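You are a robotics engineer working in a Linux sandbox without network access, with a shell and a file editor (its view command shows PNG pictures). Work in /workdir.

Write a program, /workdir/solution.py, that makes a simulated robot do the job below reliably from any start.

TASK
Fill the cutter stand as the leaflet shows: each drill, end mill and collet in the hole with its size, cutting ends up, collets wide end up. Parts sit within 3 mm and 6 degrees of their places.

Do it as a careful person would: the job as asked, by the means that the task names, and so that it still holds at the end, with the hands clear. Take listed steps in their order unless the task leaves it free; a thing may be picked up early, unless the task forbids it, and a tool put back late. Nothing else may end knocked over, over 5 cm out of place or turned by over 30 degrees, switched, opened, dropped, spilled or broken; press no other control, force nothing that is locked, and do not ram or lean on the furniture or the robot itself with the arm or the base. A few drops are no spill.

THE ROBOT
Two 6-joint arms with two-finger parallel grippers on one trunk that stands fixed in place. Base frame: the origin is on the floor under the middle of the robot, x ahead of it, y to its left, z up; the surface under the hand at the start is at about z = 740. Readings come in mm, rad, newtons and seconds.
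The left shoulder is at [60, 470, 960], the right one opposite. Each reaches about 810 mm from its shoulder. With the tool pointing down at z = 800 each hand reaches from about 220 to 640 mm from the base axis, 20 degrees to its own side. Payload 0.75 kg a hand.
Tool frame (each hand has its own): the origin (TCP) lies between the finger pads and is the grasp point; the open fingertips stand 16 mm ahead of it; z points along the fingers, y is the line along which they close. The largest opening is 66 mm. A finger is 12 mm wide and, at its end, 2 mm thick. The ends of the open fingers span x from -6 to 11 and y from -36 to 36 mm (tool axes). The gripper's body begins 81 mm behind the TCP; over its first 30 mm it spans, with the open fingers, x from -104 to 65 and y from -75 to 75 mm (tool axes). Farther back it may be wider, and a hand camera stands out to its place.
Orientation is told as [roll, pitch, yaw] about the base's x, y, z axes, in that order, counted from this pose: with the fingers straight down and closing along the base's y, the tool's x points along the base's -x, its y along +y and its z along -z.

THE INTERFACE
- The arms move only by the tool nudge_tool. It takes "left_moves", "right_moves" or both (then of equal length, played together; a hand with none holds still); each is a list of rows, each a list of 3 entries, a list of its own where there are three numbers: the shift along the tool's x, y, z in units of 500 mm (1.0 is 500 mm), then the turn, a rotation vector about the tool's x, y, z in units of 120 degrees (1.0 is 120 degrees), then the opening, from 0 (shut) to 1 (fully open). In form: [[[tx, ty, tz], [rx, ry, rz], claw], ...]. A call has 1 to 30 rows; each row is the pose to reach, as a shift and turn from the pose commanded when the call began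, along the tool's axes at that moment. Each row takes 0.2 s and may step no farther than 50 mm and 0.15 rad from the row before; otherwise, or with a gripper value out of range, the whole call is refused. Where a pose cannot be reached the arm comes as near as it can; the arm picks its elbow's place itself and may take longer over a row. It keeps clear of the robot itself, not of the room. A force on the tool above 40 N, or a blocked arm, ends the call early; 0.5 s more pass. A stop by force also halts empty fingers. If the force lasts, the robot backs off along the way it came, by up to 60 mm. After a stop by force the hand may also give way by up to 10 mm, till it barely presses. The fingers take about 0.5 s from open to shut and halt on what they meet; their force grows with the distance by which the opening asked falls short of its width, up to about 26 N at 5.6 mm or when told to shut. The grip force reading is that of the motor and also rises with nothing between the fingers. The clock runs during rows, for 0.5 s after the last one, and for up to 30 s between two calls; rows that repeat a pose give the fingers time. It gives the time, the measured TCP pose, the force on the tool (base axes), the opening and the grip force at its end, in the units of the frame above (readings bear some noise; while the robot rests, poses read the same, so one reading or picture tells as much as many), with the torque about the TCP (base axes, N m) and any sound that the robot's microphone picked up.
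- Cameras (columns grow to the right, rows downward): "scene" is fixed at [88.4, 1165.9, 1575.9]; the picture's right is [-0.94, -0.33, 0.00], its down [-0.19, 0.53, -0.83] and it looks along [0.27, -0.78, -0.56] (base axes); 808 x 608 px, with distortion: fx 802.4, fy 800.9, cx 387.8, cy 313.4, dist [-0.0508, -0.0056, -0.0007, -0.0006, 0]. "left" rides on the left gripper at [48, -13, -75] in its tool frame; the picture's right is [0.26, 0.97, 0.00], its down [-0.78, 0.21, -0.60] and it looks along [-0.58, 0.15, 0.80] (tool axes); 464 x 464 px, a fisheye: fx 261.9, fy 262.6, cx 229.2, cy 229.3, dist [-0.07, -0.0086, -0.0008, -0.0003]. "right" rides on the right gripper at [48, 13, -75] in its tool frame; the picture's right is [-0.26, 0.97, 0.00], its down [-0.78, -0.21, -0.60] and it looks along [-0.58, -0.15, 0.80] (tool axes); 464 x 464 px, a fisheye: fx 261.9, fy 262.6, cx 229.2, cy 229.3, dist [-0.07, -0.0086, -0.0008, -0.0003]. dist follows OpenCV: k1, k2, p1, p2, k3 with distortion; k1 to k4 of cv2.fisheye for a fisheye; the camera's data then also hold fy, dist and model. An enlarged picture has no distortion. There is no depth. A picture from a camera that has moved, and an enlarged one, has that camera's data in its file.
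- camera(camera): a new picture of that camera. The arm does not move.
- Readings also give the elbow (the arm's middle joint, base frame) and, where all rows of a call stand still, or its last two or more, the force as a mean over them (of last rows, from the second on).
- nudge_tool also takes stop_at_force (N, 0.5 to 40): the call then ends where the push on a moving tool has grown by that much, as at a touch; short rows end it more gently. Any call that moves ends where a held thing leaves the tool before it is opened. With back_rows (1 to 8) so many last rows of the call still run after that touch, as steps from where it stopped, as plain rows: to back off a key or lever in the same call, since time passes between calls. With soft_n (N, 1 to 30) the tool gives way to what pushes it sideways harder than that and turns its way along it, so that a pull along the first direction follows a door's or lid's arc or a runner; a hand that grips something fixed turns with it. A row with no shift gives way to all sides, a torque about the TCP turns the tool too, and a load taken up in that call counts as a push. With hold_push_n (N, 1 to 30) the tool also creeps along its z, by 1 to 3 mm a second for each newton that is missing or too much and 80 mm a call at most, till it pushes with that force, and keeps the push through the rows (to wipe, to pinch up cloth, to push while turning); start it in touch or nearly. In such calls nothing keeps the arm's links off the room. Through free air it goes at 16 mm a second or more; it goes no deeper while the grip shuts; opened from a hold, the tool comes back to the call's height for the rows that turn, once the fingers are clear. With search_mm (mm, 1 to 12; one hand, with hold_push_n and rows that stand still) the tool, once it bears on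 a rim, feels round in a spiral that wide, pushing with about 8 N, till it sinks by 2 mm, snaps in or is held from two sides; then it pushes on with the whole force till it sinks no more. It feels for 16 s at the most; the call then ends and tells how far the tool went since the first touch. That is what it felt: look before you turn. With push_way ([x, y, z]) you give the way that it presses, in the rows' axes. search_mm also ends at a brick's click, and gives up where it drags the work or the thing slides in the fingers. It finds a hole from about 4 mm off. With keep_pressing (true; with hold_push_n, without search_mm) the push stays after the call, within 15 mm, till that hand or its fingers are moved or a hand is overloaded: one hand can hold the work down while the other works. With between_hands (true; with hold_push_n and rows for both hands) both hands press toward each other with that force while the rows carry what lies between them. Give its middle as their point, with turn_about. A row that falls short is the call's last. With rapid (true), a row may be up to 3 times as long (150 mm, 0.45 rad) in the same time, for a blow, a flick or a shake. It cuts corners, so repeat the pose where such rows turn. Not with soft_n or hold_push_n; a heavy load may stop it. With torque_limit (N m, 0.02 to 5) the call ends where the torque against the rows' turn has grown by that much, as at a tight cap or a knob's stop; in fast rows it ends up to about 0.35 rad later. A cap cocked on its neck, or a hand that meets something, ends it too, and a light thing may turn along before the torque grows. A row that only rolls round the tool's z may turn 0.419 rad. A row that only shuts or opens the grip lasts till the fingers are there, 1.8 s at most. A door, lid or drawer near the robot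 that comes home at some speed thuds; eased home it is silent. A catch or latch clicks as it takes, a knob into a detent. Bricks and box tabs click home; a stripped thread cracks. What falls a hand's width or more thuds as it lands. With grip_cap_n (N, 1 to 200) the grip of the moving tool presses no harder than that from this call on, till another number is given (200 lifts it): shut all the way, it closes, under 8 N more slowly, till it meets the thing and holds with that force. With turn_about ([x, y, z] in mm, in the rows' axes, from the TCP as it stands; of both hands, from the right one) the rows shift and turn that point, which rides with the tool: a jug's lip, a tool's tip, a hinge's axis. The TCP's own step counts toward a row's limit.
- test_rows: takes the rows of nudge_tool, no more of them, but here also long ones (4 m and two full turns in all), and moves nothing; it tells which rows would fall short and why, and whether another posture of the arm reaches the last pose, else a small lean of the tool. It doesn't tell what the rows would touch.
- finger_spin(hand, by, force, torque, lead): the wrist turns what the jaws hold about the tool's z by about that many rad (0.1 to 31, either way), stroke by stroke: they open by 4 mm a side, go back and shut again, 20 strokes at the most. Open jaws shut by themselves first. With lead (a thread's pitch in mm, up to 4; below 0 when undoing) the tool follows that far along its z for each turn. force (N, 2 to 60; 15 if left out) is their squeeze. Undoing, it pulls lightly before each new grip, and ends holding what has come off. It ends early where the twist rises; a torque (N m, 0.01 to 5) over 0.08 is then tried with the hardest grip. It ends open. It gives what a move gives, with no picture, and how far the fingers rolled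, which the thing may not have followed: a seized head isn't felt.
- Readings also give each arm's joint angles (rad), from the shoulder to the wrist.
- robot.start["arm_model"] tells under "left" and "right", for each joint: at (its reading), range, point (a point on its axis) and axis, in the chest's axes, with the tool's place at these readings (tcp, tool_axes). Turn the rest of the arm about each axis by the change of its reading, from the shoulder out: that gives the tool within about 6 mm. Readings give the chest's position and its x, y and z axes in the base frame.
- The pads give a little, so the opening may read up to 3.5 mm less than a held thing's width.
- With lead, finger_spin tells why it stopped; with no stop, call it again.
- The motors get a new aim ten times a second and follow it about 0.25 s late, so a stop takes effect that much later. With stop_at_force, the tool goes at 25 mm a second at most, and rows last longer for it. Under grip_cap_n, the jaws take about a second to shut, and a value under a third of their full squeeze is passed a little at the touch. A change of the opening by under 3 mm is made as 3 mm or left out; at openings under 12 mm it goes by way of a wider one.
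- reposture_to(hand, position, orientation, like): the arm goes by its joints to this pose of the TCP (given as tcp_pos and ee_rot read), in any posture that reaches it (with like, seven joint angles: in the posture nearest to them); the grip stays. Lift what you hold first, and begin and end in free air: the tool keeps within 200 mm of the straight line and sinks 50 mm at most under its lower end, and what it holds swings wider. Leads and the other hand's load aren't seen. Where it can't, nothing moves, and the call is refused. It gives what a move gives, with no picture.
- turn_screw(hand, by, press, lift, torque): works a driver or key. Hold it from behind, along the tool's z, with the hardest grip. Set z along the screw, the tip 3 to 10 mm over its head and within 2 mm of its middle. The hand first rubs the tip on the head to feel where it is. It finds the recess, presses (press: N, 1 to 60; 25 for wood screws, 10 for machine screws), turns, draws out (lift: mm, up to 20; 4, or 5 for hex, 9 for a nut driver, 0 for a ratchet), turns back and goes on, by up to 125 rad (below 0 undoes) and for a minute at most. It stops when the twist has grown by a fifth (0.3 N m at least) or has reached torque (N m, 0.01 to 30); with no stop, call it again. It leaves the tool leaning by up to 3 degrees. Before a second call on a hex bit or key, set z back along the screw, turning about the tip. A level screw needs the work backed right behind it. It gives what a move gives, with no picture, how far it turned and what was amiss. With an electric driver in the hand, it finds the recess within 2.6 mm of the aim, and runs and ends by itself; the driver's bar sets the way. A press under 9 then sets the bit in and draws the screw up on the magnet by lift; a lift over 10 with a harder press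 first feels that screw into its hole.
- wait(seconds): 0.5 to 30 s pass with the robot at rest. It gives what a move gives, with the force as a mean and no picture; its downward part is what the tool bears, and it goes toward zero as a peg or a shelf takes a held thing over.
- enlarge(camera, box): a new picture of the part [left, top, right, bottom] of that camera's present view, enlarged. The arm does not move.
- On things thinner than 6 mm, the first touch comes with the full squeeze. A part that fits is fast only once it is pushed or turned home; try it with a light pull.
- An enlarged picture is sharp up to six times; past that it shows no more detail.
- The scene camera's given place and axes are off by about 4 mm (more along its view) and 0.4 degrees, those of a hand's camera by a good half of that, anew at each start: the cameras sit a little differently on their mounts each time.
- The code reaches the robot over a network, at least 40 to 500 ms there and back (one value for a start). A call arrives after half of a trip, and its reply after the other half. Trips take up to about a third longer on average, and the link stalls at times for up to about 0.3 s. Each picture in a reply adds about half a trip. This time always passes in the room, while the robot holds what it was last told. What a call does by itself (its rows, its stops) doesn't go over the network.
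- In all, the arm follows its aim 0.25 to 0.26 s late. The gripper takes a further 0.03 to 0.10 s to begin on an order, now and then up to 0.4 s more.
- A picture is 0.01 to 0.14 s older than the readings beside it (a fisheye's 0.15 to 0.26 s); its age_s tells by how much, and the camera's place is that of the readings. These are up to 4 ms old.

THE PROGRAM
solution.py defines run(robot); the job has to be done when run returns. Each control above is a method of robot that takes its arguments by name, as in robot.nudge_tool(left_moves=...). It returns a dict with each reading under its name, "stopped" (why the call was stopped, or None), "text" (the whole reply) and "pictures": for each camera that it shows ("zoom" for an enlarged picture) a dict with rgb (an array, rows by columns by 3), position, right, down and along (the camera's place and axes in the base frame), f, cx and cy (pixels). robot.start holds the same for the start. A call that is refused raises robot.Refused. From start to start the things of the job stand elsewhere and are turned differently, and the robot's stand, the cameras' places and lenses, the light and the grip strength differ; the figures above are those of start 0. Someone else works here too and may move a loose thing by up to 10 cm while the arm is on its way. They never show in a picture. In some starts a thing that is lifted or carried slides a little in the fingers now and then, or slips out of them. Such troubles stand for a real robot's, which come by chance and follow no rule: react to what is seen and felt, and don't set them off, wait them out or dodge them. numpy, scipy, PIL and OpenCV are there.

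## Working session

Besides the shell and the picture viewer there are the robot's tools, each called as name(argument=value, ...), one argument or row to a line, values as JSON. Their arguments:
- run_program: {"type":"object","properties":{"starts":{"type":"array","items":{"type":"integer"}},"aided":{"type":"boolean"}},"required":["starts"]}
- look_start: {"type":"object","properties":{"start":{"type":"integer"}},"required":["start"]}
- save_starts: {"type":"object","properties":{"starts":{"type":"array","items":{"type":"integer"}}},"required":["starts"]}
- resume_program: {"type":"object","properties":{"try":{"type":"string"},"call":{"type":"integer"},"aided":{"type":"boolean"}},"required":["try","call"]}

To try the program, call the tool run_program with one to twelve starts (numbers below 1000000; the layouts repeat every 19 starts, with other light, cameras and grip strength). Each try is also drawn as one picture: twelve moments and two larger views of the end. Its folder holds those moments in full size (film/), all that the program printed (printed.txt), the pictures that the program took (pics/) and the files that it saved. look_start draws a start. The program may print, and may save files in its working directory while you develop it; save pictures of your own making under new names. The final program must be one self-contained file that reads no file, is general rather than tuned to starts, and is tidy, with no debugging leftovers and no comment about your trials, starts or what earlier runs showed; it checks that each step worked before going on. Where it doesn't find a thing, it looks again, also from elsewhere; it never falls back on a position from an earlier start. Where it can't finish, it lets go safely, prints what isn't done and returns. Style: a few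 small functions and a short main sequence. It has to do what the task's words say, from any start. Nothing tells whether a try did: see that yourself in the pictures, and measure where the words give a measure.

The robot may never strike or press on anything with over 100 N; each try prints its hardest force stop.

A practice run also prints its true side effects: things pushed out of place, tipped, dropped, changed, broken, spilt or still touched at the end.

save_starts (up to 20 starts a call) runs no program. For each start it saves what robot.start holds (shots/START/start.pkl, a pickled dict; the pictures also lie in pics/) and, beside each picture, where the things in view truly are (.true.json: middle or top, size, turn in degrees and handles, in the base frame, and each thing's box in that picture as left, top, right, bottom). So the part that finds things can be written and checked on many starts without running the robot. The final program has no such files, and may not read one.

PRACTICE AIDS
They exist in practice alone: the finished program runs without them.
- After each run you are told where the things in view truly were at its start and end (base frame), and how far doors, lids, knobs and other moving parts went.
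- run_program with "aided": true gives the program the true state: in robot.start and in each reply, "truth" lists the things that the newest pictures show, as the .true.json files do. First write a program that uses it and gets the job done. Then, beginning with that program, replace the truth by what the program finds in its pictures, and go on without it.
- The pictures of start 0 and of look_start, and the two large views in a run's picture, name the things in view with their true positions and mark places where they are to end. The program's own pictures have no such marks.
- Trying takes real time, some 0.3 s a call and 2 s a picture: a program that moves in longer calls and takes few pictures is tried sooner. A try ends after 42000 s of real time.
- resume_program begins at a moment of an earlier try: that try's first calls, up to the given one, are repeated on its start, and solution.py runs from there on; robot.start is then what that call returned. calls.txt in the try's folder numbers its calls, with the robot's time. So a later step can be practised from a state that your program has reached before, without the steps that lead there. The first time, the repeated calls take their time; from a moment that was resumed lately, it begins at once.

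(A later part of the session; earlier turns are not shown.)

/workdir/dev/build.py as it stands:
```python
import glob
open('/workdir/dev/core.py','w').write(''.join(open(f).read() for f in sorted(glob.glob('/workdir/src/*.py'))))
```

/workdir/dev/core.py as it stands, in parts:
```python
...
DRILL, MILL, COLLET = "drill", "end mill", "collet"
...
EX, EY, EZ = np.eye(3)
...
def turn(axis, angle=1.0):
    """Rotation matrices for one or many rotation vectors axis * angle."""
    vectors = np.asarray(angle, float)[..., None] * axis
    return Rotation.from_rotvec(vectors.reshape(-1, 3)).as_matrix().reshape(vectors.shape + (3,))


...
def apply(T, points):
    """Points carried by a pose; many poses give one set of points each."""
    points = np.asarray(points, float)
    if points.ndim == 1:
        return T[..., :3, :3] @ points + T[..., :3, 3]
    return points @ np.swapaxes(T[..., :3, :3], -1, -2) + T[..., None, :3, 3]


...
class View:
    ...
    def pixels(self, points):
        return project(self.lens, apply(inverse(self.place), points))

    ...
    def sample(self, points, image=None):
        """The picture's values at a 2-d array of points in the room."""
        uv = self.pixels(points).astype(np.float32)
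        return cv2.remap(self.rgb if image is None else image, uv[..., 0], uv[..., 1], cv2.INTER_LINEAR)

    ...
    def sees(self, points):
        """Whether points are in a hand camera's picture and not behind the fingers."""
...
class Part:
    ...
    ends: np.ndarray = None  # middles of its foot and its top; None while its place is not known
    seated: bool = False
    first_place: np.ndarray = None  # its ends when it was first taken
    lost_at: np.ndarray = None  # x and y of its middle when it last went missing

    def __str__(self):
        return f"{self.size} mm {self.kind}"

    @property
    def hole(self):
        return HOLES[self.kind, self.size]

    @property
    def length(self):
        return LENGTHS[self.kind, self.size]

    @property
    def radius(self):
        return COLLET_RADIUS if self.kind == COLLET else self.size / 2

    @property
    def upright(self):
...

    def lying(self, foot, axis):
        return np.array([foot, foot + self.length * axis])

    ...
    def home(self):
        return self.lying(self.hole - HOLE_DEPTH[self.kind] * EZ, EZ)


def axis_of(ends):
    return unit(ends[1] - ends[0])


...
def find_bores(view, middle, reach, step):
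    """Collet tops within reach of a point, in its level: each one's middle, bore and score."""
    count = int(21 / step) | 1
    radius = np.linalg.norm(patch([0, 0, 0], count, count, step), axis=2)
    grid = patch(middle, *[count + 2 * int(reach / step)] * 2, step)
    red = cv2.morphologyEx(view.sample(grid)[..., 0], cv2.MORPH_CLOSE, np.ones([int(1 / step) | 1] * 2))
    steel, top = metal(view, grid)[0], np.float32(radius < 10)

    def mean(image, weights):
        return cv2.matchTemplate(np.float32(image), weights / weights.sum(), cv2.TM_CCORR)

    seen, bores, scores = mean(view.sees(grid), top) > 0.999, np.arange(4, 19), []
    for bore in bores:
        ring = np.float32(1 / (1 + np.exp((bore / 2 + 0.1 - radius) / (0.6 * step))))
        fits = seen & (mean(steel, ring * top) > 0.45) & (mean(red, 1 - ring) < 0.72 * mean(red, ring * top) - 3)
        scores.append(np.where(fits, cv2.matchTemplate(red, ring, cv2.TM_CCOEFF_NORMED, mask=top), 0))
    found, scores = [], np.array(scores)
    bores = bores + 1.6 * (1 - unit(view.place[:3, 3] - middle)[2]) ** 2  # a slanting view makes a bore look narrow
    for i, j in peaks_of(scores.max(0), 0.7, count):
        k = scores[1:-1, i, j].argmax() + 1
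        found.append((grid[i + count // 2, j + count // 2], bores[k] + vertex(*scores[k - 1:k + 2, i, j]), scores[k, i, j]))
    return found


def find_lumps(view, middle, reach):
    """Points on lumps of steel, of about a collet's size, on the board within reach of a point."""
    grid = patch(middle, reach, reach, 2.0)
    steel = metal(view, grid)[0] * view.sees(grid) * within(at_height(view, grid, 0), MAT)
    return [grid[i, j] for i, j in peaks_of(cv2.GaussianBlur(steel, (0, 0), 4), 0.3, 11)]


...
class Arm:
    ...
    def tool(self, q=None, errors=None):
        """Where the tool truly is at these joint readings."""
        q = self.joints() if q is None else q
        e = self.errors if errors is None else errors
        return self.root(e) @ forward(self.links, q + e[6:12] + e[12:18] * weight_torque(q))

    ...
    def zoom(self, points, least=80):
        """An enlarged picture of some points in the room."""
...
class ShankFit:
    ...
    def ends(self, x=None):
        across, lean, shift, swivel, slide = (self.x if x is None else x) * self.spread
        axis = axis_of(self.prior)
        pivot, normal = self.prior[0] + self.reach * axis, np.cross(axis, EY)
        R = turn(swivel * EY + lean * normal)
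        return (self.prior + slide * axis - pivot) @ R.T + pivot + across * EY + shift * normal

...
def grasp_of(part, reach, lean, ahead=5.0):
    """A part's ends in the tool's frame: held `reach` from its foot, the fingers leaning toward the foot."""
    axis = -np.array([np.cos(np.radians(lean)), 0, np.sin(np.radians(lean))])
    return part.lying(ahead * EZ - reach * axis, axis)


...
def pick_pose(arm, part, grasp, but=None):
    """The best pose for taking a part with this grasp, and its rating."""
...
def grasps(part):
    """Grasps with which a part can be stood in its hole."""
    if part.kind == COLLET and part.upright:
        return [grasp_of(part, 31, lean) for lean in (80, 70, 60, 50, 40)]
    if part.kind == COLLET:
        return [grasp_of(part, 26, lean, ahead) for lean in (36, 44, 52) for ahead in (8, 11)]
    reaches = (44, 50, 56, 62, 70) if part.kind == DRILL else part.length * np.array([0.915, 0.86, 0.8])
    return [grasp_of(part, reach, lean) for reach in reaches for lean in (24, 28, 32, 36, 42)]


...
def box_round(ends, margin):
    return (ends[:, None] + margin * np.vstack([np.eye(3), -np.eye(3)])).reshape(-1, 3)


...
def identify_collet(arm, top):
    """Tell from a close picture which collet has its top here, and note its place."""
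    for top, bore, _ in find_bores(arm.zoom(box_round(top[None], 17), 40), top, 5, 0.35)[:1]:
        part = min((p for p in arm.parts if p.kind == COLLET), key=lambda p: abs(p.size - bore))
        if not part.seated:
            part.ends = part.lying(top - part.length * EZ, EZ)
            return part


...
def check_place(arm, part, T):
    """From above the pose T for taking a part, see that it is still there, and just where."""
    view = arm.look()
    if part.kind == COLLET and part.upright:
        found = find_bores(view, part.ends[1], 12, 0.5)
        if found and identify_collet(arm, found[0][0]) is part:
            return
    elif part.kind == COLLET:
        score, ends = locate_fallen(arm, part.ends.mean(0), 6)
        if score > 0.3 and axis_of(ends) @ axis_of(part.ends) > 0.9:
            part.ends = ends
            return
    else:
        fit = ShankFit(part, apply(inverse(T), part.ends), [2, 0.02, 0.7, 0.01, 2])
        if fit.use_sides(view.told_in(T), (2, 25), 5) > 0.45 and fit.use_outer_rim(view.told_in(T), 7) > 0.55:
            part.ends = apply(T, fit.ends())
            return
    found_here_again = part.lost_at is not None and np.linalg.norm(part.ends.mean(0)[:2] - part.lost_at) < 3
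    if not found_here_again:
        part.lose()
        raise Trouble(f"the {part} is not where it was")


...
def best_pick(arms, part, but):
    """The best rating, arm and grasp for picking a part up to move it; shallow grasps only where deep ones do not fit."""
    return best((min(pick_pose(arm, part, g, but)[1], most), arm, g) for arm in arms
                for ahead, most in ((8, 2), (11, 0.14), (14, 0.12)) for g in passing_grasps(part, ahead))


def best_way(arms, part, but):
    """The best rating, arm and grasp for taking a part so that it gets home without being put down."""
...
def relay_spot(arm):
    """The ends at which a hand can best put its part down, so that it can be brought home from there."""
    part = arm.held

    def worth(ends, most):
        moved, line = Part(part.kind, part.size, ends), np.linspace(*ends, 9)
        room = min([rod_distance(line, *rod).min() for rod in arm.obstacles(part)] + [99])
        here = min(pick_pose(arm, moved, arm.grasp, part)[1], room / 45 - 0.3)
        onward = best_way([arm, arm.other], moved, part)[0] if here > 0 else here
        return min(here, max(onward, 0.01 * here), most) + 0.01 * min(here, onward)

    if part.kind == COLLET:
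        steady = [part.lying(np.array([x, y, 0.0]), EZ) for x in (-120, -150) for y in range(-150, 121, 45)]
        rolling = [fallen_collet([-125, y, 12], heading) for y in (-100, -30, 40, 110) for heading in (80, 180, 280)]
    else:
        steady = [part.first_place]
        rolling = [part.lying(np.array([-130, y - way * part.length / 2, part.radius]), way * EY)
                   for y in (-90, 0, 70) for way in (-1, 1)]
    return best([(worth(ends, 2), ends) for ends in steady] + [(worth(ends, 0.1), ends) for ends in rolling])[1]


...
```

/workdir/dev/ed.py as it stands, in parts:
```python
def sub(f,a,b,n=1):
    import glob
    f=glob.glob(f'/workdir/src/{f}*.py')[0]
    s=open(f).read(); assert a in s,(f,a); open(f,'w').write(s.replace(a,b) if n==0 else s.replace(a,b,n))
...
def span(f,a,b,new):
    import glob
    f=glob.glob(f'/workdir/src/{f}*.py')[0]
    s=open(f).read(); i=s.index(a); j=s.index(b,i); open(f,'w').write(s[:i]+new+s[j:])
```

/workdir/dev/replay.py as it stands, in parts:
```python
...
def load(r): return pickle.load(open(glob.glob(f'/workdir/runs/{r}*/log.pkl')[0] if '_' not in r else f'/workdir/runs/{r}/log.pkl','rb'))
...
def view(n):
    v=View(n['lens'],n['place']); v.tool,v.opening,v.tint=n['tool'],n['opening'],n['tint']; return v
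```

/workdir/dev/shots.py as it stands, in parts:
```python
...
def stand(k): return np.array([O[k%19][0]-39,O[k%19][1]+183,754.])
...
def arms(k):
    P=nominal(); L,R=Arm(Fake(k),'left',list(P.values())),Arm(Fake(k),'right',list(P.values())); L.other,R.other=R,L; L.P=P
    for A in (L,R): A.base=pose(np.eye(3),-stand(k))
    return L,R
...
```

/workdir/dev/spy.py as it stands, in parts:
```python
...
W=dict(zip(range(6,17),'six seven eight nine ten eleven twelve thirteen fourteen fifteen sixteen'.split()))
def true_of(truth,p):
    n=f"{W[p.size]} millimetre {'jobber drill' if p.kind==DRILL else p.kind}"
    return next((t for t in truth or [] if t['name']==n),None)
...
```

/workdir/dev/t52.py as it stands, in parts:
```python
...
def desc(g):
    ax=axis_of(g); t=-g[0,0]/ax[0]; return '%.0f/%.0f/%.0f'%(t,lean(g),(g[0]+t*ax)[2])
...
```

View /workdir/v/a.png

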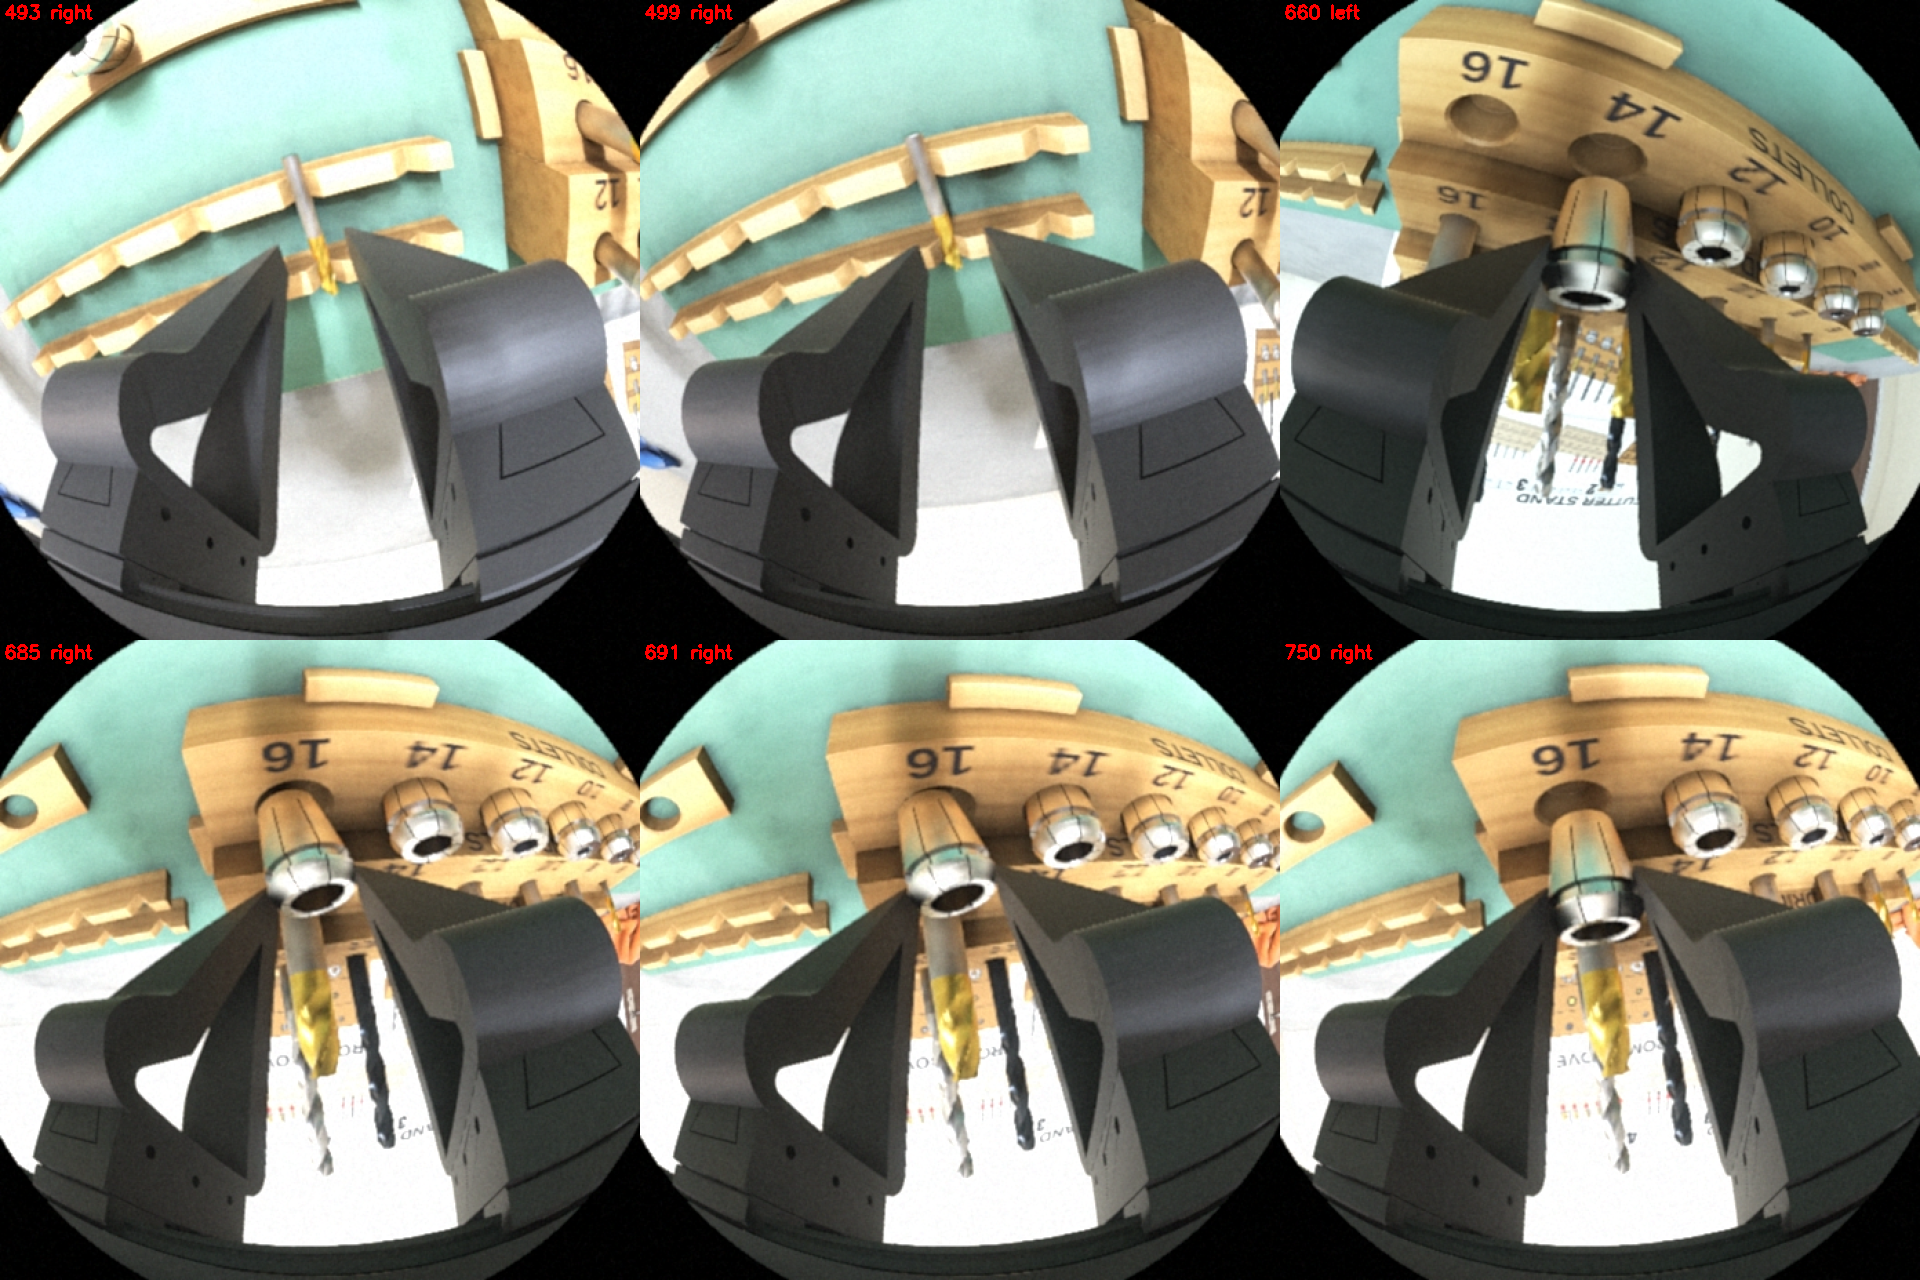

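```bash
cd /workdir && cat dev/t52.py; cat dev/ed.py; cat dev/e4.py; cat dev/e3.py; grep -n "upright" src/*.py
```

```text
from shots import *
import time
np.set_printoptions(precision=2,suppress=True,linewidth=200)
W=dict(zip(range(6,17),'six seven eight nine ten eleven twelve thirteen fourteen fifteen sixteen'.split()))
lean=lambda e: np.degrees(np.arctan2(-axis_of(e)[2],-axis_of(e)[0]))
def desc(g):
    ax=axis_of(g); t=-g[0,0]/ax[0]; return '%.0f/%.0f/%.0f'%(t,lean(g),(g[0]+t*ax)[2])
if __name__=='__main__':
  for k in map(int,sys.argv[1:]):
    L,R=AR=arms(k); P=L.P; T=truth(k); S=stand(k); row=[]
    for d in range(6,17,2):
        t=T.get(W[d]+' millimetre collet')
        if t: P[COLLET,d].ends=P[COLLET,d].lying((np.array(t['centre'])-S)*[1,1,0],EZ)
    for key in ORDER:
        p=P[key]
        if p.ends is None: row.append('?'); continue
        s,a,g=best_way(AR,p,p)
        if s<=0: row.append('X%.1f'%best_pick(AR,p,p)[0])
        elif put_pose(a,p,g,p.home())[1]>.1: row.append(a.side[0]+'%.1f'%s)
        else:
            a.held,a.grasp=p,g; o,g2=best_offer(a,a.other) if p.kind!=COLLET else (0,g)
            try: meeting(a,a.other,g2); m=''
            except Trouble: m='NOMEET'
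            row.append('[%s%.1f %s>%s %.1f%s]'%(a.side[0],s,desc(g),desc(g2),o,m) if p.kind==DRILL or o<.25 or m else 'h%.1f'%min(s,o)); a.held=None
        p.ends=p.home()
    print(k,S[:2],' '.join(row[:7]),'|',' '.join(row[7:13]),'|',' '.join(row[13:]),flush=True)
def sub(f,a,b,n=1):
    import glob
    f=glob.glob(f'/workdir/src/{f}*.py')[0]
    s=open(f).read(); assert a in s,(f,a); open(f,'w').write(s.replace(a,b) if n==0 else s.replace(a,b,n))
def tail(f,marker,new):
    import glob
    f=glob.glob(f'/workdir/src/{f}*.py')[0]
    s=open(f).read(); open(f,'w').write(s[:s.index(marker)]+new)
def span(f,a,b,new):
    import glob
    f=glob.glob(f'/workdir/src/{f}*.py')[0]
    s=open(f).read(); i=s.index(a); j=s.index(b,i); open(f,'w').write(s[:i]+new+s[j:])
"""Practice harness: lets go of parts while they are carried, to exercise the recovery."""
import numpy as np
def make(names,seed,drops=1):
  def main(C,robot,say,arms,parts):
    rng=np.random.default_rng(seed); st={'left':0}
    f=C.Arm.send
    def send(arm,commands):
        if arm.held and not arm.other.held and st['left'] and len(commands)>9 and arm.opening==0 and rng.random()<.45:
            st['left']-=1; k=int(rng.integers(3,len(commands)-2))
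            f(arm,commands[:k]); say('  DROP',arm.held,C.apply(arm.tool(),arm.grasp).ravel())
            arm.opening=2*arm.held.radius+4; f(arm,[arm.command]*4); arm.opening=0; f(arm,[arm.command]*4)
            raise C.Trouble('let go by the harness')
        f(arm,commands)
    C.Arm.send=send
    for p in parts:
        if not p.seated and (names is None or (p.kind,p.size) in names):
            st['left']=drops
            g=C.find_again
            def once(arms,part,n=[0]):
                try: g(arms,part)
                except C.Trouble: raise KeyError
            C.find_again=once
            try: C.persist(C.step_home,arms,p)
            except KeyError: say('  NOT FOUND',p)
            C.find_again=g
            from spy import true_of
            say('RESULT',p,p.seated)
    for a in arms: a.park()
    print([str(p) for p in parts if not p.seated])
  return main
import numpy as np
def finish(C,robot,say,arms,parts,only=None):
    for p in parts:
        if not p.seated and (only is None or (p.kind,p.size) in only): C.persist(C.step_home,arms,p)
    for a in arms: a.park()
    print([str(p) for p in parts if not p.seated])
def main(C,robot,say,arms,parts): finish(C,robot,say,arms,parts,[(C.COLLET,6)])
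src/35_room.py:34:    def upright(self):
src/50_plan.py:38:    return 2 * part.radius + (20 if part.kind == COLLET and not part.upright else 13)
src/50_plan.py:47:    spin = np.arange(-120, 121, 10.0) if part.upright else np.arange(-30, 31, 5.0)
src/50_plan.py:50:    score -= np.abs(spin) * (0.0005 if part.upright else 0.008)
src/50_plan.py:66:    if part.kind == COLLET and part.upright:
src/50_plan.py:77:        return grasps(part) + [grasp_of(part, 25, lean, ahead) for lean in (-32, -12, 8, 22) if not part.upright]
src/58_checks.py:15:    if part.kind == COLLET and part.upright:
```

```bash
cd /workdir && cp -r src src_029 && cat dev/shots.py && cat > dev/e_.py <<'E'
from ed import *
span('35','    @property\n    def upright','    def lying','''    @property
    def stance(self):
        """1 on its foot, -1 on its head, 0 on its side."""
        return int(axis_of(self.ends)[2] / 0.9)

''')
sub('50','not part.upright else 13','not part.stance else 13')
sub('50','10.0) if part.upright else','10.0) if part.stance else')
sub('50','0.0005 if part.upright','0.0005 if part.stance')
sub('50','COLLET and part.upright:','COLLET and part.stance:')
sub('50','''    if part.kind == COLLET:
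        return grasps(part) + [grasp_of(part, 25, lean, ahead) for lean in (-32, -12, 8, 22) if not part.upright]
''','''    if part.kind == COLLET and part.stance < 0:
        return [grasp_of(part, 20, lean, ahead) for lean in (-46, -52)]
    if part.kind == COLLET:
        return grasps(part) + [grasp_of(part, 25, lean, ahead) for lean in (-32, -12, 8, 22) if not part.stance]
''')
sub('58','COLLET and part.upright:','COLLET and part.stance:')
E
python3 dev/e_.py && python3 dev/build.py && cat > dev/t60.py <<'E'
from shots import *
from t52 import desc
import time
for k in map(int,sys.argv[1:]):
    L,R=AR=arms(k); P=L.P; S=stand(k)
    for key,p in P.items(): p.ends=p.home() if p.kind!=COLLET else None
    p=P[COLLET,10]; row=[]
    for x,y in [(-160,-300),(-96,-300),(-160,-150),(-110,-150),(-100,0),(-160,0),(-130,130),(-20,-300),(100,-340),(100,-200),(110,0)]:
        p.ends=p.lying(np.array([x,y,34.]),-EZ)
        s,a,g=best_pick(AR,p,p); txt='%d,%d %s%.2f'%(x,y,a.side[0],s)
        if s>0:
            a.held,a.grasp=p,g; e=relay_spot(a); m=Part(COLLET,10,e); h=pick_pose(a,m,g,p)[1]; a.held=None
            txt+=' %s lay %.2f on %.2f'%(desc(g),h,best_way(AR,m,p)[0])
        row.append(txt)
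    print(k,S[:2],' | '.join(row),flush=True)
E
time python3 dev/t60.py 0 1 2 3 4 5
```

```text
import sys; sys.path.insert(0,'/workdir/dev')
from core import *; from mont import *; import pickle,json,glob
O=[(548,-53),(498,-153),(448,-3),(498,-153),(448,-103),(548,-103),(448,-53),(548,-153),(498,-203),(448,-153),(548,-153),(498,-103),(498,-53),(498,-53),(598,-53),(498,-103),(548,-153),(498,-203),(548,-103)]
def stand(k): return np.array([O[k%19][0]-39,O[k%19][1]+183,754.])
def start(k): return pickle.load(open(f'/workdir/shots/{k}/start.pkl','rb'))
def truth(k):
    T={}
    for f in glob.glob(f'/workdir/shots/{k}/**/*.true.json',recursive=True):
        j=json.load(open(f)); j=j if isinstance(j,list) else j.get('things',j)
        for t in j: T[t['name']]=t
    return T
def scene(k):
    p=start(k)['pictures']['scene']; return View(p,shifted(camera_pose(p),-stand(k)))
def box_lines(lo,hi):
    c=np.array([[x,y,z] for x in (lo[0],hi[0]) for y in (lo[1],hi[1]) for z in (lo[2],hi[2])],float)
    return [(c[i],c[j]) for i in range(8) for j in range(i) if bin(i^j).count('1')==1]
def draw(view,lines,col=(255,0,255),im=None):
    im=view.rgb.astype(np.uint8).copy() if im is None else im
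    for a,b in lines:
        P=np.linspace(a,b,12); uv=view.pixels(P); ok=view.shows(P,-50)
        if ok.sum()>1: cv2.polylines(im,[(uv[ok]*8).astype(np.int32)],False,col,1,cv2.LINE_AA,3)
    return im
class Fake:
    def __init__(s,k): s.start=start(k)
def arms(k):
    P=nominal(); L,R=Arm(Fake(k),'left',list(P.values())),Arm(Fake(k),'right',list(P.values())); L.other,R.other=R,L; L.P=P
    for A in (L,R): A.base=pose(np.eye(3),-stand(k))
    return L,R
def nominal():
    P={k:Part(*k) for k in HOLES}
    for d,y in {12:0,6:-40,16:-80,10:-120,14:-160,8:-200}.items():
        p=P[MILL,d]; p.ends=p.lying(np.array([39-p.length/2,y-183,11.8+.707*d]),EX)
    for d,y in {10:361,7:396,11:431,8:466,12:501,6:536,9:571}.items():
        p=P[DRILL,d]; p.ends=p.lying(np.array([{6:-84,7:-79,8:-76,9:-74,10:-72,11:-70,12:-68.5}[d]+39-p.length/2,y-183,11.8+.707*d]),EX)
    return P
0 [509. 130.] -160,-300 r1.06 20/-52/8 lay -0.13 on 1.06 | -96,-300 r0.96 20/-52/8 lay -0.13 on 1.06 | -160,-150 r1.04 20/-52/8 lay -0.13 on 1.06 | -110,-150 r1.03 20/-52/8 lay -0.13 on 1.06 | -100,0 l0.14 20/-46/11 lay 0.79 on 1.06 | -160,0 l1.02 20/-52/8 lay -0.08 on 0.51 | -130,130 l1.05 20/-52/8 lay -0.08 on 0.51 | -20,-300 r0.73 20/-52/8 lay -0.13 on 1.06 | 100,-340 r0.77 20/-52/8 lay -0.13 on 1.06 | 100,-200 r0.40 20/-52/8 lay -0.13 on 1.06 | 110,0 l-0.16
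1 [459.  30.] -160,-300 r1.06 20/-52/8 lay -0.09 on 1.06 | -96,-300 r1.06 20/-52/8 lay -0.09 on 1.06 | -160,-150 r1.05 20/-52/8 lay -0.09 on 1.06 | -110,-150 r1.03 20/-52/8 lay -0.09 on 1.06 | -100,0 l-0.11 | -160,0 l1.02 20/-52/8 lay -0.01 on 1.06 | -130,130 l1.05 20/-52/8 lay -0.01 on 1.06 | -20,-300 r1.06 20/-52/8 lay -0.09 on 1.06 | 100,-340 r1.02 20/-52/8 lay -0.09 on 1.06 | 100,-200 r1.01 20/-52/8 lay -0.09 on 1.06 | 110,0 r-0.06
2 [409. 180.] -160,-300 r1.06 20/-52/8 lay -0.12 on 1.06 | -96,-300 r1.06 20/-52/8 lay -0.12 on 1.06 | -160,-150 r1.04 20/-46/8 lay 0.10 on 1.06 | -110,-150 r1.03 20/-52/8 lay -0.12 on 1.06 | -100,0 l0.14 20/-46/11 lay 0.81 on 1.06 | -160,0 l1.02 20/-52/8 lay -0.07 on -0.34 | -130,130 l1.05 20/-52/8 lay -0.07 on -0.34 | -20,-300 r1.05 20/-52/8 lay -0.12 on 1.06 | 100,-340 r1.02 20/-46/8 lay 0.10 on 1.06 | 100,-200 r0.97 20/-52/8 lay -0.12 on 1.06 | 110,0 l-0.18
3 [459.  30.] -160,-300 r1.06 20/-52/8 lay -0.09 on 1.06 | -96,-300 r1.06 20/-52/8 lay -0.09 on 1.06 | -160,-150 r1.05 20/-52/8 lay -0.09 on 1.06 | -110,-150 r1.03 20/-52/8 lay -0.09 on 1.06 | -100,0 l-0.11 | -160,0 l1.02 20/-52/8 lay -0.01 on 1.06 | -130,130 l1.05 20/-52/8 lay -0.01 on 1.06 | -20,-300 r1.06 20/-52/8 lay -0.09 on 1.06 | 100,-340 r1.02 20/-52/8 lay -0.09 on 1.06 | 100,-200 r1.01 20/-52/8 lay -0.09 on 1.06 | 110,0 r-0.07
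4 [409.  80.] -160,-300 r1.06 20/-52/8 lay -0.09 on 1.06 | -96,-300 r1.06 20/-52/8 lay -0.09 on 1.06 | -160,-150 r1.05 20/-52/8 lay -0.09 on 1.06 | -110,-150 r1.03 20/-52/8 lay -0.09 on 1.06 | -100,0 l0.14 20/-46/11 lay 0.79 on 1.06 | -160,0 l1.02 20/-52/8 lay -0.08 on 1.04 | -130,130 l1.05 20/-52/8 lay -0.08 on 1.04 | -20,-300 r1.06 20/-46/8 lay 0.63 on 1.06 | 100,-340 r1.03 20/-52/8 lay -0.09 on 1.06 | 100,-200 r1.01 20/-52/8 lay -0.09 on 1.06 | 110,0 r-0.06
5 [509.  80.] -160,-300 r1.06 20/-52/8 lay -0.03 on 1.06 | -96,-300 r1.06 20/-52/8 lay -0.03 on 1.06 | -160,-150 r1.05 20/-52/8 lay -0.03 on 1.06 | -110,-150 r1.03 20/-52/8 lay -0.03 on 1.06 | -100,0 l0.13 20/-52/11 lay -0.14 on 0.65 | -160,0 l1.02 20/-52/8 lay -0.09 on 0.94 | -130,130 l1.05 20/-52/8 lay -0.09 on 0.94 | -20,-300 r0.73 20/-52/8 lay -0.03 on 1.06 | 100,-340 r0.92 20/-52/8 lay -0.03 on 1.06 | 100,-200 r0.51 20/-52/8 lay -0.03 on 1.06 | 110,0 l-0.07
real	0m28.064s
user	0m26.048s
sys	0m1.861s
```

```bash
cd /workdir && cat > dev/e_.py <<'E'
from ed import *
sub('50','[grasp_of(part, 20, lean, ahead) for lean in (-46, -52)]','[grasp_of(part, reach, -46, ahead) for reach in (17, 20)]')
E
python3 dev/e_.py && python3 dev/build.py && time python3 dev/t60.py 0 1 2 4 5 7 8 9 14
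```

```text
0 [509. 130.] -160,-300 r0.95 17/-46/8 lay 0.60 on 1.06 | -96,-300 r0.14 17/-46/11 lay 0.64 on 1.06 | -160,-150 l1.05 17/-46/8 lay 0.72 on 1.06 | -110,-150 r1.03 17/-46/8 lay 0.60 on 1.06 | -100,0 l0.14 17/-46/11 lay 0.78 on 1.06 | -160,0 l1.05 17/-46/8 lay 0.72 on 1.06 | -130,130 l1.04 17/-46/8 lay 0.72 on 1.06 | -20,-300 r1.00 17/-46/8 lay 0.60 on 1.06 | 100,-340 r0.96 17/-46/8 lay 0.60 on 1.06 | 100,-200 r-0.37 | 110,0 l-0.13
1 [459.  30.] -160,-300 r0.95 17/-46/8 lay 0.68 on 1.06 | -96,-300 r0.14 17/-46/11 lay 0.74 on 1.06 | -160,-150 r1.07 17/-46/8 lay 0.68 on 1.06 | -110,-150 r1.03 17/-46/8 lay 0.68 on 1.06 | -100,0 l-0.11 | -160,0 l1.04 17/-46/8 lay 0.68 on 1.05 | -130,130 l1.04 17/-46/8 lay 0.68 on 1.05 | -20,-300 r1.05 17/-46/8 lay 0.68 on 1.06 | 100,-340 r1.03 17/-46/8 lay 0.68 on 1.06 | 100,-200 r1.01 17/-46/8 lay 0.68 on 1.06 | 110,0 r-0.06
2 [409. 180.] -160,-300 r0.95 17/-46/8 lay 0.06 on 1.06 | -96,-300 r0.14 17/-46/11 lay 0.36 on 1.06 | -160,-150 r1.05 17/-46/8 lay 0.06 on 1.06 | -110,-150 r1.03 17/-46/8 lay 0.06 on 1.06 | -100,0 l0.14 17/-46/11 lay 0.80 on 1.06 | -160,0 l1.05 17/-46/8 lay 0.74 on 1.06 | -130,130 l1.04 17/-46/8 lay 0.74 on 1.06 | -20,-300 r0.95 17/-46/8 lay 0.06 on 1.06 | 100,-340 r1.04 17/-46/8 lay 0.06 on 1.06 | 100,-200 r1.01 17/-46/8 lay 0.06 on 1.06 | 110,0 l-0.18
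4 [409.  80.] -160,-300 r0.95 17/-46/8 lay 0.66 on 1.06 | -96,-300 r0.14 17/-46/11 lay 0.67 on 1.06 | -160,-150 r1.07 17/-46/8 lay 0.66 on 1.06 | -110,-150 r1.03 17/-46/8 lay 0.66 on 1.06 | -100,0 l0.14 17/-46/11 lay 0.78 on 1.06 | -160,0 l1.04 17/-46/8 lay 0.72 on 1.06 | -130,130 l1.04 17/-46/8 lay 0.72 on 1.06 | -20,-300 r1.06 17/-46/8 lay 0.66 on 1.06 | 100,-340 r1.05 17/-46/8 lay 0.66 on 1.06 | 100,-200 r1.01 17/-46/8 lay 0.66 on 1.06 | 110,0 r-0.18
5 [509.  80.] -160,-300 r0.95 17/-46/8 lay 0.70 on 1.06 | -96,-300 r0.14 17/-46/11 lay 0.76 on 1.06 | -160,-150 r1.05 17/-46/8 lay 0.70 on 1.06 | -110,-150 r1.03 17/-46/8 lay 0.70 on 1.06 | -100,0 l0.12 17/-46/14 lay 0.85 on 1.06 | -160,0 l1.05 17/-46/8 lay 0.74 on 1.06 | -130,130 l1.04 17/-46/8 lay 0.74 on 1.06 | -20,-300 r1.00 17/-46/8 lay 0.70 on 1.06 | 100,-340 r0.96 17/-46/8 lay 0.70 on 1.06 | 100,-200 r0.09 17/-46/14 lay 0.82 on 1.06 | 110,0 l-0.07
7 [509.  30.] -160,-300 r0.95 17/-46/8 lay 0.71 on 1.06 | -96,-300 r0.14 17/-46/11 lay 0.77 on 1.06 | -160,-150 r1.07 17/-46/8 lay 0.71 on 1.06 | -110,-150 r1.03 17/-46/8 lay 0.71 on 1.06 | -100,0 l0.12 17/-46/14 lay 0.81 on 1.04 | -160,0 r1.05 17/-46/8 lay 0.71 on 1.06 | -130,130 l1.04 17/-46/8 lay 0.71 on 1.04 | -20,-300 r1.00 17/-46/8 lay 0.71 on 1.06 | 100,-340 r0.96 17/-46/8 lay 0.71 on 1.06 | 100,-200 r0.44 17/-46/8 lay 0.71 on 1.06 | 110,0 l-0.12
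8 [459. -20.] -160,-300 r0.95 17/-46/8 lay 0.69 on 1.06 | -96,-300 r0.14 17/-46/11 lay 0.75 on 1.06 | -160,-150 r1.07 17/-46/8 lay 0.69 on 1.06 | -110,-150 r1.03 17/-46/8 lay 0.69 on 1.06 | -100,0 r-0.15 | -160,0 r1.04 17/-46/8 lay 0.69 on 1.06 | -130,130 l1.04 17/-46/8 lay 0.70 on 1.06 | -20,-300 r1.06 17/-46/8 lay 0.69 on 1.06 | 100,-340 r1.03 17/-46/8 lay 0.69 on 1.06 | 100,-200 r1.01 17/-46/8 lay 0.69 on 1.06 | 110,0 r-0.16
9 [409.  30.] -160,-300 r0.95 17/-46/8 lay 0.67 on 1.06 | -96,-300 r0.14 17/-46/11 lay 0.68 on 1.06 | -160,-150 r1.07 17/-46/8 lay 0.67 on 1.06 | -110,-150 r1.03 17/-46/8 lay 0.67 on 1.06 | -100,0 l-0.11 | -160,0 l1.03 17/-46/8 lay 0.74 on 1.06 | -130,130 l1.04 17/-46/8 lay 0.74 on 1.06 | -20,-300 r1.08 17/-46/8 lay 0.67 on 1.06 | 100,-340 r1.05 17/-46/8 lay 0.67 on 1.06 | 100,-200 r1.01 17/-46/8 lay 0.67 on 1.06 | 110,0 l-0.15
14 [559. 130.] -160,-300 r0.95 17/-46/8 lay 0.74 on 1.06 | -96,-300 r0.14 17/-46/11 lay 0.80 on 1.06 | -160,-150 l1.04 17/-46/8 lay 0.74 on 1.06 | -110,-150 r1.02 17/-46/8 lay 0.74 on 1.06 | -100,0 l0.14 17/-46/11 lay 0.80 on 1.06 | -160,0 l1.05 17/-46/8 lay 0.74 on 1.06 | -130,130 l1.04 17/-46/8 lay 0.74 on 1.06 | -20,-300 r1.00 17/-46/8 lay 0.74 on 1.06 | 100,-340 r0.61 17/-46/8 lay 0.74 on 1.06 | 100,-200 r-0.14 | 110,0 l-0.23
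real	1m31.721s
user	1m25.701s
sys	0m5.946s
```

```bash
cd /workdir && cat > dev/e_.py <<'E'
from ed import *
sub('36','def find_lumps','''def slit_depth(view, middle, bore):
    """How strongly eight slits show in a collet's end; only the wide end has them."""
    angles = np.radians(np.arange(0, 360, 2.0))
    ring = middle + np.linspace(min(bore / 2 + 0.8, 8.7), 9.0, 5)[:, None, None] * (turn(EZ, angles) @ EX)
    shade = np.log(view.sample(ring).mean((0, 2)) + 10)
    return np.abs((shade * np.exp(8j * angles)).mean())


def find_lumps''')
E
python3 dev/e_.py && python3 dev/build.py && cat > dev/t61.py <<'E'
from replay import *
from spy import true_of
import os
out=[]
for r in sorted(sum([glob.glob(f'/workdir/runs/{a}*') for a in sys.argv[1:]],[])):
    if not os.path.exists(r+'/log.pkl'): continue
    L=load(r.split('/')[-1])
    for n in L['notes']:
        if n['tag']!='view' or n['lens'].get('model')=='fisheye' or n['ctx'] is None or n['ctx'][0] not in('look_at','check_place') or n.get('S') is None: continue
        v=view(n); T=L['calls'][n['call']-1][2].get('truth') or []
        for t in T:
            if 'collet' not in t['name'] or 20<t['tilt']<160: continue
            top=np.array(t['centre'])-n['S']+17*EZ
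            if np.linalg.norm(v.pixels(top)-np.array(v.rgb.shape[1::-1])/2)>.15*v.rgb.shape[0]: continue
            size=[k for k,w in __import__('spy').W.items() if t['name'].startswith(w+' ')][0]
            f=find_bores(v,top,5,.35)
            out.append((r[-12:],n['call'],n['ctx'][0]=='look_at',size,t['tilt']>90,*((f[0][1]-size,f[0][2],slit_depth(v,f[0][0],f[0][1])) if f else (np.nan,0,np.nan))))
pickle.dump(out,open('/tmp/t61.pkl','wb'))
for inv in (0,1):
  for size in range(6,17,2):
    for far in (0,1):
      a=np.array([o[5:] for o in out if o[3]==size and o[4]==inv and o[2]==far])
      if len(a): print('inv',inv,size,'far' if far else 'near',len(a),'miss',np.isnan(a[:,0]).sum(),'dbore %.1f..%.1f'%(np.nanmin(a[:,0]),np.nanmax(a[:,0])),'score %.2f'%a[a[:,1]>0,1].min(initial=1),'slit %.3f %.3f %.3f'%tuple(np.nanpercentile(a[:,2],[0,50,100])))
E
cat dev/rec.py | head -30; time python3 dev/t61.py 028 029
```

```text
"""Development only: records every call of a run."""
import pickle, time, numpy as np
class Rec:
    def __init__(s,robot): s._r=robot; s.start=robot.start; s.Refused=robot.Refused; s.calls=[]; s.notes=[]
    def __getattr__(s,name):
        def f(**kw):
            r=getattr(s._r,name)(**kw); s.calls.append((name,kw,r)); return r
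        return f
    def note(s,tag,**kw): s.notes.append(dict(kw,tag=tag,call=len(s.calls)))
    def save(s): pickle.dump(dict(start=s.start,calls=s.calls,notes=s.notes),open('log.pkl','wb'))
def stand_of(truth):
    return np.array([t for t in truth if t['name']=='twelve millimetre end mill'][0]['centre'])*[1,1,0]+[-39,183,754]
inv 0 6 near 34 miss 0 dbore -0.3..0.2 score 0.83 slit 0.034 0.063 0.108
inv 0 6 far 19 miss 0 dbore 0.0..0.4 score 0.93 slit 0.054 0.090 0.111
inv 0 8 near 31 miss 0 dbore -0.3..0.1 score 0.87 slit 0.041 0.073 0.106
inv 0 8 far 21 miss 0 dbore -0.1..0.2 score 0.94 slit 0.050 0.080 0.096
inv 0 10 near 21 miss 0 dbore -0.3..0.5 score 0.94 slit 0.047 0.059 0.076
inv 0 10 far 24 miss 0 dbore -0.1..0.2 score 0.96 slit 0.050 0.064 0.083
inv 0 12 near 21 miss 0 dbore -0.3..0.4 score 0.95 slit 0.043 0.066 0.085
inv 0 12 far 22 miss 0 dbore -0.0..0.2 score 0.94 slit 0.020 0.068 0.084
inv 0 14 near 18 miss 0 dbore -0.3..0.4 score 0.95 slit 0.032 0.067 0.076
inv 0 14 far 26 miss 0 dbore -0.2..0.4 score 0.83 slit 0.037 0.060 0.074
inv 0 16 near 20 miss 0 dbore -0.4..0.4 score 0.91 slit 0.035 0.056 0.081
inv 0 16 far 25 miss 0 dbore -0.1..0.2 score 0.93 slit 0.043 0.059 0.082
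inv 1 8 near 5 miss 0 dbore -0.3..-0.2 score 0.80 slit 0.000 0.001 0.003
inv 1 8 far 5 miss 0 dbore -1.0..-0.5 score 0.78 slit 0.000 0.001 0.002
real	0m23.913s
user	0m22.097s
sys	0m1.695s
```

```bash
cd /workdir && cat > dev/e_.py <<'E'
from ed import *
sub('36','np.float32(radius < 10)','np.float32(radius < 9.3)')
sub('36','np.arange(4, 19), []','np.arange(4, 18), []')
E
python3 dev/e_.py && python3 dev/build.py && time python3 dev/t61.py 028 029
```

```text
inv 0 6 near 34 miss 0 dbore -0.3..0.2 score 0.84 slit 0.034 0.061 0.108
inv 0 6 far 19 miss 0 dbore 0.0..0.4 score 0.94 slit 0.054 0.090 0.111
inv 0 8 near 31 miss 0 dbore -0.2..0.1 score 0.88 slit 0.041 0.068 0.106
inv 0 8 far 21 miss 0 dbore -0.1..0.2 score 0.94 slit 0.050 0.080 0.096
inv 0 10 near 21 miss 0 dbore -0.3..0.5 score 0.94 slit 0.047 0.058 0.073
inv 0 10 far 24 miss 0 dbore -0.1..0.2 score 0.96 slit 0.050 0.064 0.083
inv 0 12 near 21 miss 0 dbore -0.3..0.4 score 0.95 slit 0.043 0.066 0.085
inv 0 12 far 22 miss 0 dbore -0.1..0.2 score 0.93 slit 0.020 0.068 0.084
inv 0 14 near 18 miss 0 dbore -0.3..0.3 score 0.94 slit 0.032 0.067 0.076
inv 0 14 far 26 miss 0 dbore -0.2..0.1 score 0.93 slit 0.037 0.063 0.075
inv 0 16 near 20 miss 0 dbore -0.4..0.4 score 0.90 slit 0.035 0.056 0.072
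inv 0 16 far 25 miss 0 dbore -0.1..0.2 score 0.90 slit 0.043 0.059 0.082
inv 1 8 near 5 miss 0 dbore -0.2..-0.1 score 0.93 slit 0.000 0.001 0.001
inv 1 8 far 5 miss 0 dbore -0.7..-0.4 score 0.92 slit 0.000 0.001 0.001
real	0m22.694s
user	0m22.148s
sys	0m0.515s
```

```bash
cd /workdir && cat > dev/t62.py <<'E'
from replay import *
import os,inspect,spy
src=inspect.getsource(core.find_bores)
fs={}
for name,(a,b) in {'10':('radius < 10','arange(4, 19)'),'9.6':('radius < 9.6','arange(4, 19)'),'9.3':('radius < 9.3','arange(4, 18)')}.items():
    import re
    g=dict(core.__dict__); exec(re.sub(r'arange\(4, 1\d\)',b,re.sub(r'radius < [\d.]+',a,src)),g); fs[name]=g['find_bores']
res={k:[] for k in fs}; fp={k:0 for k in fs}; nv=0
for r in sorted(sum([glob.glob(f'/workdir/runs/{a}*') for a in sys.argv[1:]],[])):
    L=load(r.split('/')[-1])
    for n in L['notes']:
        if n['tag']!='view' or n['lens'].get('model')!='fisheye' or n['ctx'] is None or n['ctx'][0]!='look_at' or n.get('S') is None: continue
        v=view(n); T=L['calls'][n['call']-1][2].get('truth') or []; nv+=1
        eye=v.place[:3,3]; d=v.tool[:3,:3]@[-.05,0,1]; spot=eye+d*(34-eye[2])/d[2]
        tops=[(np.array(t['centre'])-n['S']+17*EZ,[k for k,w in spy.W.items() if t['name'].startswith(w+' ')][0],t['tilt']>90) for t in T if 'collet' in t['name'] and not 20<t['tilt']<160]
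        for k,f in fs.items():
            F=f(v,spot,150,.8)
            fp[k]+=sum(all(np.linalg.norm((p-t)[:2])>9 for t,_,_ in tops) for p,_,_ in F)
            for t,size,inv in tops:
                if np.abs(t-spot)[:2].max()<140 and abs(t[2]-34)<2 and v.sees(box_round(t[None],11)).all():
                    res[k].append((size,inv,max([s for p,_,s in F if np.linalg.norm((p-t)[:2])<4]+[0])))
print(nv,'views',fp)
for k,a in res.items():
    a=np.array(a)
    print(k,*['%s%d: n%d miss%d p5 %.2f |'%('inv'*inv,s,len(b),(b==0).sum(),np.percentile(b[b>0],5) if (b>0).any() else 0) for inv in (0,1) for s in range(6,17,2) for b in [a[(a[:,0]==s)&(a[:,1]==inv),2]] if len(b)])
E
time python3 dev/t62.py 028 029
```

```text
133 views {'10': 10, '9.6': 7, '9.3': 6}
10 6: n24 miss0 p5 0.91 | 8: n42 miss0 p5 0.94 | 10: n35 miss0 p5 0.96 | 12: n39 miss0 p5 0.96 | 14: n30 miss0 p5 0.95 | 16: n38 miss0 p5 0.96 | inv8: n5 miss0 p5 0.83 |
9.6 6: n24 miss0 p5 0.92 | 8: n42 miss0 p5 0.95 | 10: n35 miss0 p5 0.96 | 12: n39 miss0 p5 0.97 | 14: n30 miss0 p5 0.95 | 16: n38 miss0 p5 0.95 | inv8: n5 miss0 p5 0.89 |
9.3 6: n24 miss0 p5 0.92 | 8: n42 miss0 p5 0.95 | 10: n35 miss0 p5 0.96 | 12: n39 miss0 p5 0.97 | 14: n30 miss0 p5 0.95 | 16: n38 miss0 p5 0.94 | inv8: n5 miss0 p5 0.90 |
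real	3m16.644s
user	3m15.084s
sys	0m1.535s
```

```bash
cd /workdir && cat > dev/e_.py <<'E'
from ed import *
sub('56','''    """Tell from a close picture which collet has its top here, and note its place."""
    for top, bore, _ in find_bores(arm.zoom(box_round(top[None], 17), 40), top, 5, 0.35)[:1]:
''','''    """Tell from a close picture which collet stands here and which end is up, and note its place."""
    view = arm.zoom(box_round(top[None], 17), 40)
    for top, bore, _ in find_bores(view, top, 5, 0.35)[:1]:
''')
sub('56','''            part.ends = part.lying(top - part.length * EZ, EZ)
''','''            wide_end_up = slit_depth(view, top, bore) > 0.01
            part.ends = part.lying(top - part.length * EZ, EZ) if wide_end_up else part.lying(top, -EZ)
''')
sub('58','find_bores(view, part.ends[1], 12, 0.5)','find_bores(view, max(part.ends, key=EZ.dot), 12, 0.5)')
sub('50','''        return [grasp_of(part, reach, -46, ahead) for reach in (17, 20)]
''','''        return [grasp_of(part, 17, lean, ahead) for lean in ((-46,) if ahead < 11 else (-46, -70, -90, -115))]
''')
sub('60','''        steady = [part.lying(np.array([x, y, 0.0]), EZ) for x in (-120, -150) for y in range(-150, 121, 45)]
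''','''        steady = [part.lying(np.array([x, y, 0.0]), EZ)[::part.stance or 1]
                  for x in (-120, -150) for y in range(-150, 121, 45)]
''')
E
python3 dev/e_.py && python3 dev/build.py && time python3 dev/t60.py 1 2 14
cat > dev/t63.py <<'E'
from replay import *
import os,spy
out=[]
for r in sorted(sum([glob.glob(f'/workdir/runs/{a}*') for a in sys.argv[1:]],[])):
    if not os.path.exists(r+'/log.pkl'): continue
    L=load(r.split('/')[-1])
    for n in L['notes']:
        if n['tag']!='view' or n['ctx'] is None or n['ctx'][0]!='check_grasp' or n.get('S') is None or not n['held'] or n['held'][0]!=COLLET: continue
        t=spy.true_of(L['calls'][n['call']-1][2].get('truth'),Part(*n['held']))
        if not t: continue
        e=apply(n['tool'],n['grasp']); out.append(dict(n,run=r[-12:],err=np.array(t['centre'])-n['S']-e.mean(0),tilt=t['tilt'],ends=e))
pickle.dump(out,open('/tmp/held.pkl','wb')); print(len(out))
E=np.array([o['err'] for o in out]); print(np.percentile(E,[0,1,5,50,95,99,100],axis=0))
for o in out:
    if np.linalg.norm(o['err'])>3.5: print(o['run'],o['call'],o['err'],o['tilt'])
E
python3 dev/t63.py 023 024 025 026 027 028 029
```

```text
1 [459.  30.] -160,-300 r0.95 17/-46/8 lay 0.68 on 1.06 | -96,-300 r0.14 17/-46/11 lay 0.74 on 1.06 | -160,-150 r1.07 17/-46/8 lay 0.68 on 1.06 | -110,-150 r1.03 17/-46/8 lay 0.68 on 1.06 | -100,0 l0.14 17/-70/11 lay 1.10 on -4.29 | -160,0 l1.04 17/-46/8 lay 0.68 on 1.05 | -130,130 l1.04 17/-46/8 lay 0.68 on 1.05 | -20,-300 r1.05 17/-46/8 lay 0.68 on 1.06 | 100,-340 r1.03 17/-46/8 lay 0.68 on 1.06 | 100,-200 r1.01 17/-46/8 lay 0.68 on 1.06 | 110,0 l-0.04
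2 [409. 180.] -160,-300 r0.95 17/-46/8 lay 0.06 on 1.06 | -96,-300 l0.14 17/-70/11 lay 1.10 on -3.45 | -160,-150 r1.05 17/-46/8 lay 0.06 on 1.06 | -110,-150 r1.03 17/-46/8 lay 0.06 on 1.06 | -100,0 l0.14 17/-46/11 lay 0.80 on 1.06 | -160,0 l1.05 17/-46/8 lay 0.74 on 1.06 | -130,130 l1.04 17/-46/8 lay 0.74 on 1.06 | -20,-300 r0.95 17/-46/8 lay 0.06 on 1.06 | 100,-340 r1.04 17/-46/8 lay 0.06 on 1.06 | 100,-200 r1.01 17/-46/8 lay 0.06 on 1.06 | 110,0 l-0.02
14 [559. 130.] -160,-300 r0.95 17/-46/8 lay 0.74 on 1.06 | -96,-300 r0.14 17/-46/11 lay 0.80 on 1.06 | -160,-150 l1.04 17/-46/8 lay 0.74 on 1.06 | -110,-150 r1.02 17/-46/8 lay 0.74 on 1.06 | -100,0 l0.14 17/-46/11 lay 0.80 on 1.06 | -160,0 l1.05 17/-46/8 lay 0.74 on 1.06 | -130,130 l1.04 17/-46/8 lay 0.74 on 1.06 | -20,-300 r1.00 17/-46/8 lay 0.74 on 1.06 | 100,-340 r0.61 17/-46/8 lay 0.74 on 1.06 | 100,-200 r-0.14 | 110,0 l-0.23
182
[[ -1.9  -1.8 -11.4]
 [ -1.5  -1.4 -11.1]
 [ -0.5  -1.  -10.4]
 [  1.    0.2   0.2]
 [  2.6   1.1   1.2]
 [  3.1   1.3   1.6]
 [  4.1   1.9   3.8]]
/027_start20 1591 [  0.6  -1.1 -11.3] 4
/027_start20 1597 [  1.   -0.7 -11. ] 5
/027_start20 1603 [  0.4  -0.4 -11. ] 6
/027_start20 1609 [ -0.2  -1.2 -10.8] 6
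/027_start20 1615 [  2.   -0.1 -10.1] 9
/027_start20 1621 [ -0.2  -1.1 -10.4] 6
/027_start20 1627 [  1.7  -0.9 -10.5] 6
/027_start20 1633 [ -1.4  -1.7 -10.6] 11
/028_start83 603 [ 4.1  0.1 -1.1] 0
029_start104 685 [  0.8  -0.5 -10.9] 8
029_start104 691 [  0.4  -0.5 -10.5] 8
029_start104 697 [  0.9  -0.6 -11.4] 8
029_start104 703 [ -1.2  -1.2 -10.8] 10
029_start104 709 [  2.4  -0.2 -10.4] 11
029_start104 715 [ -0.3  -0.5 -10.1] 6
029_start104 721 [ 0.3 -0.6 -9.5] 4
029_start104 727 [-1.9 -1.3 -9.8] 12
/029_start46 674 [-1.5 -0.   3.8] 4
real	1m16.399s
user	1m9.348s
sys	0m7.123s
```

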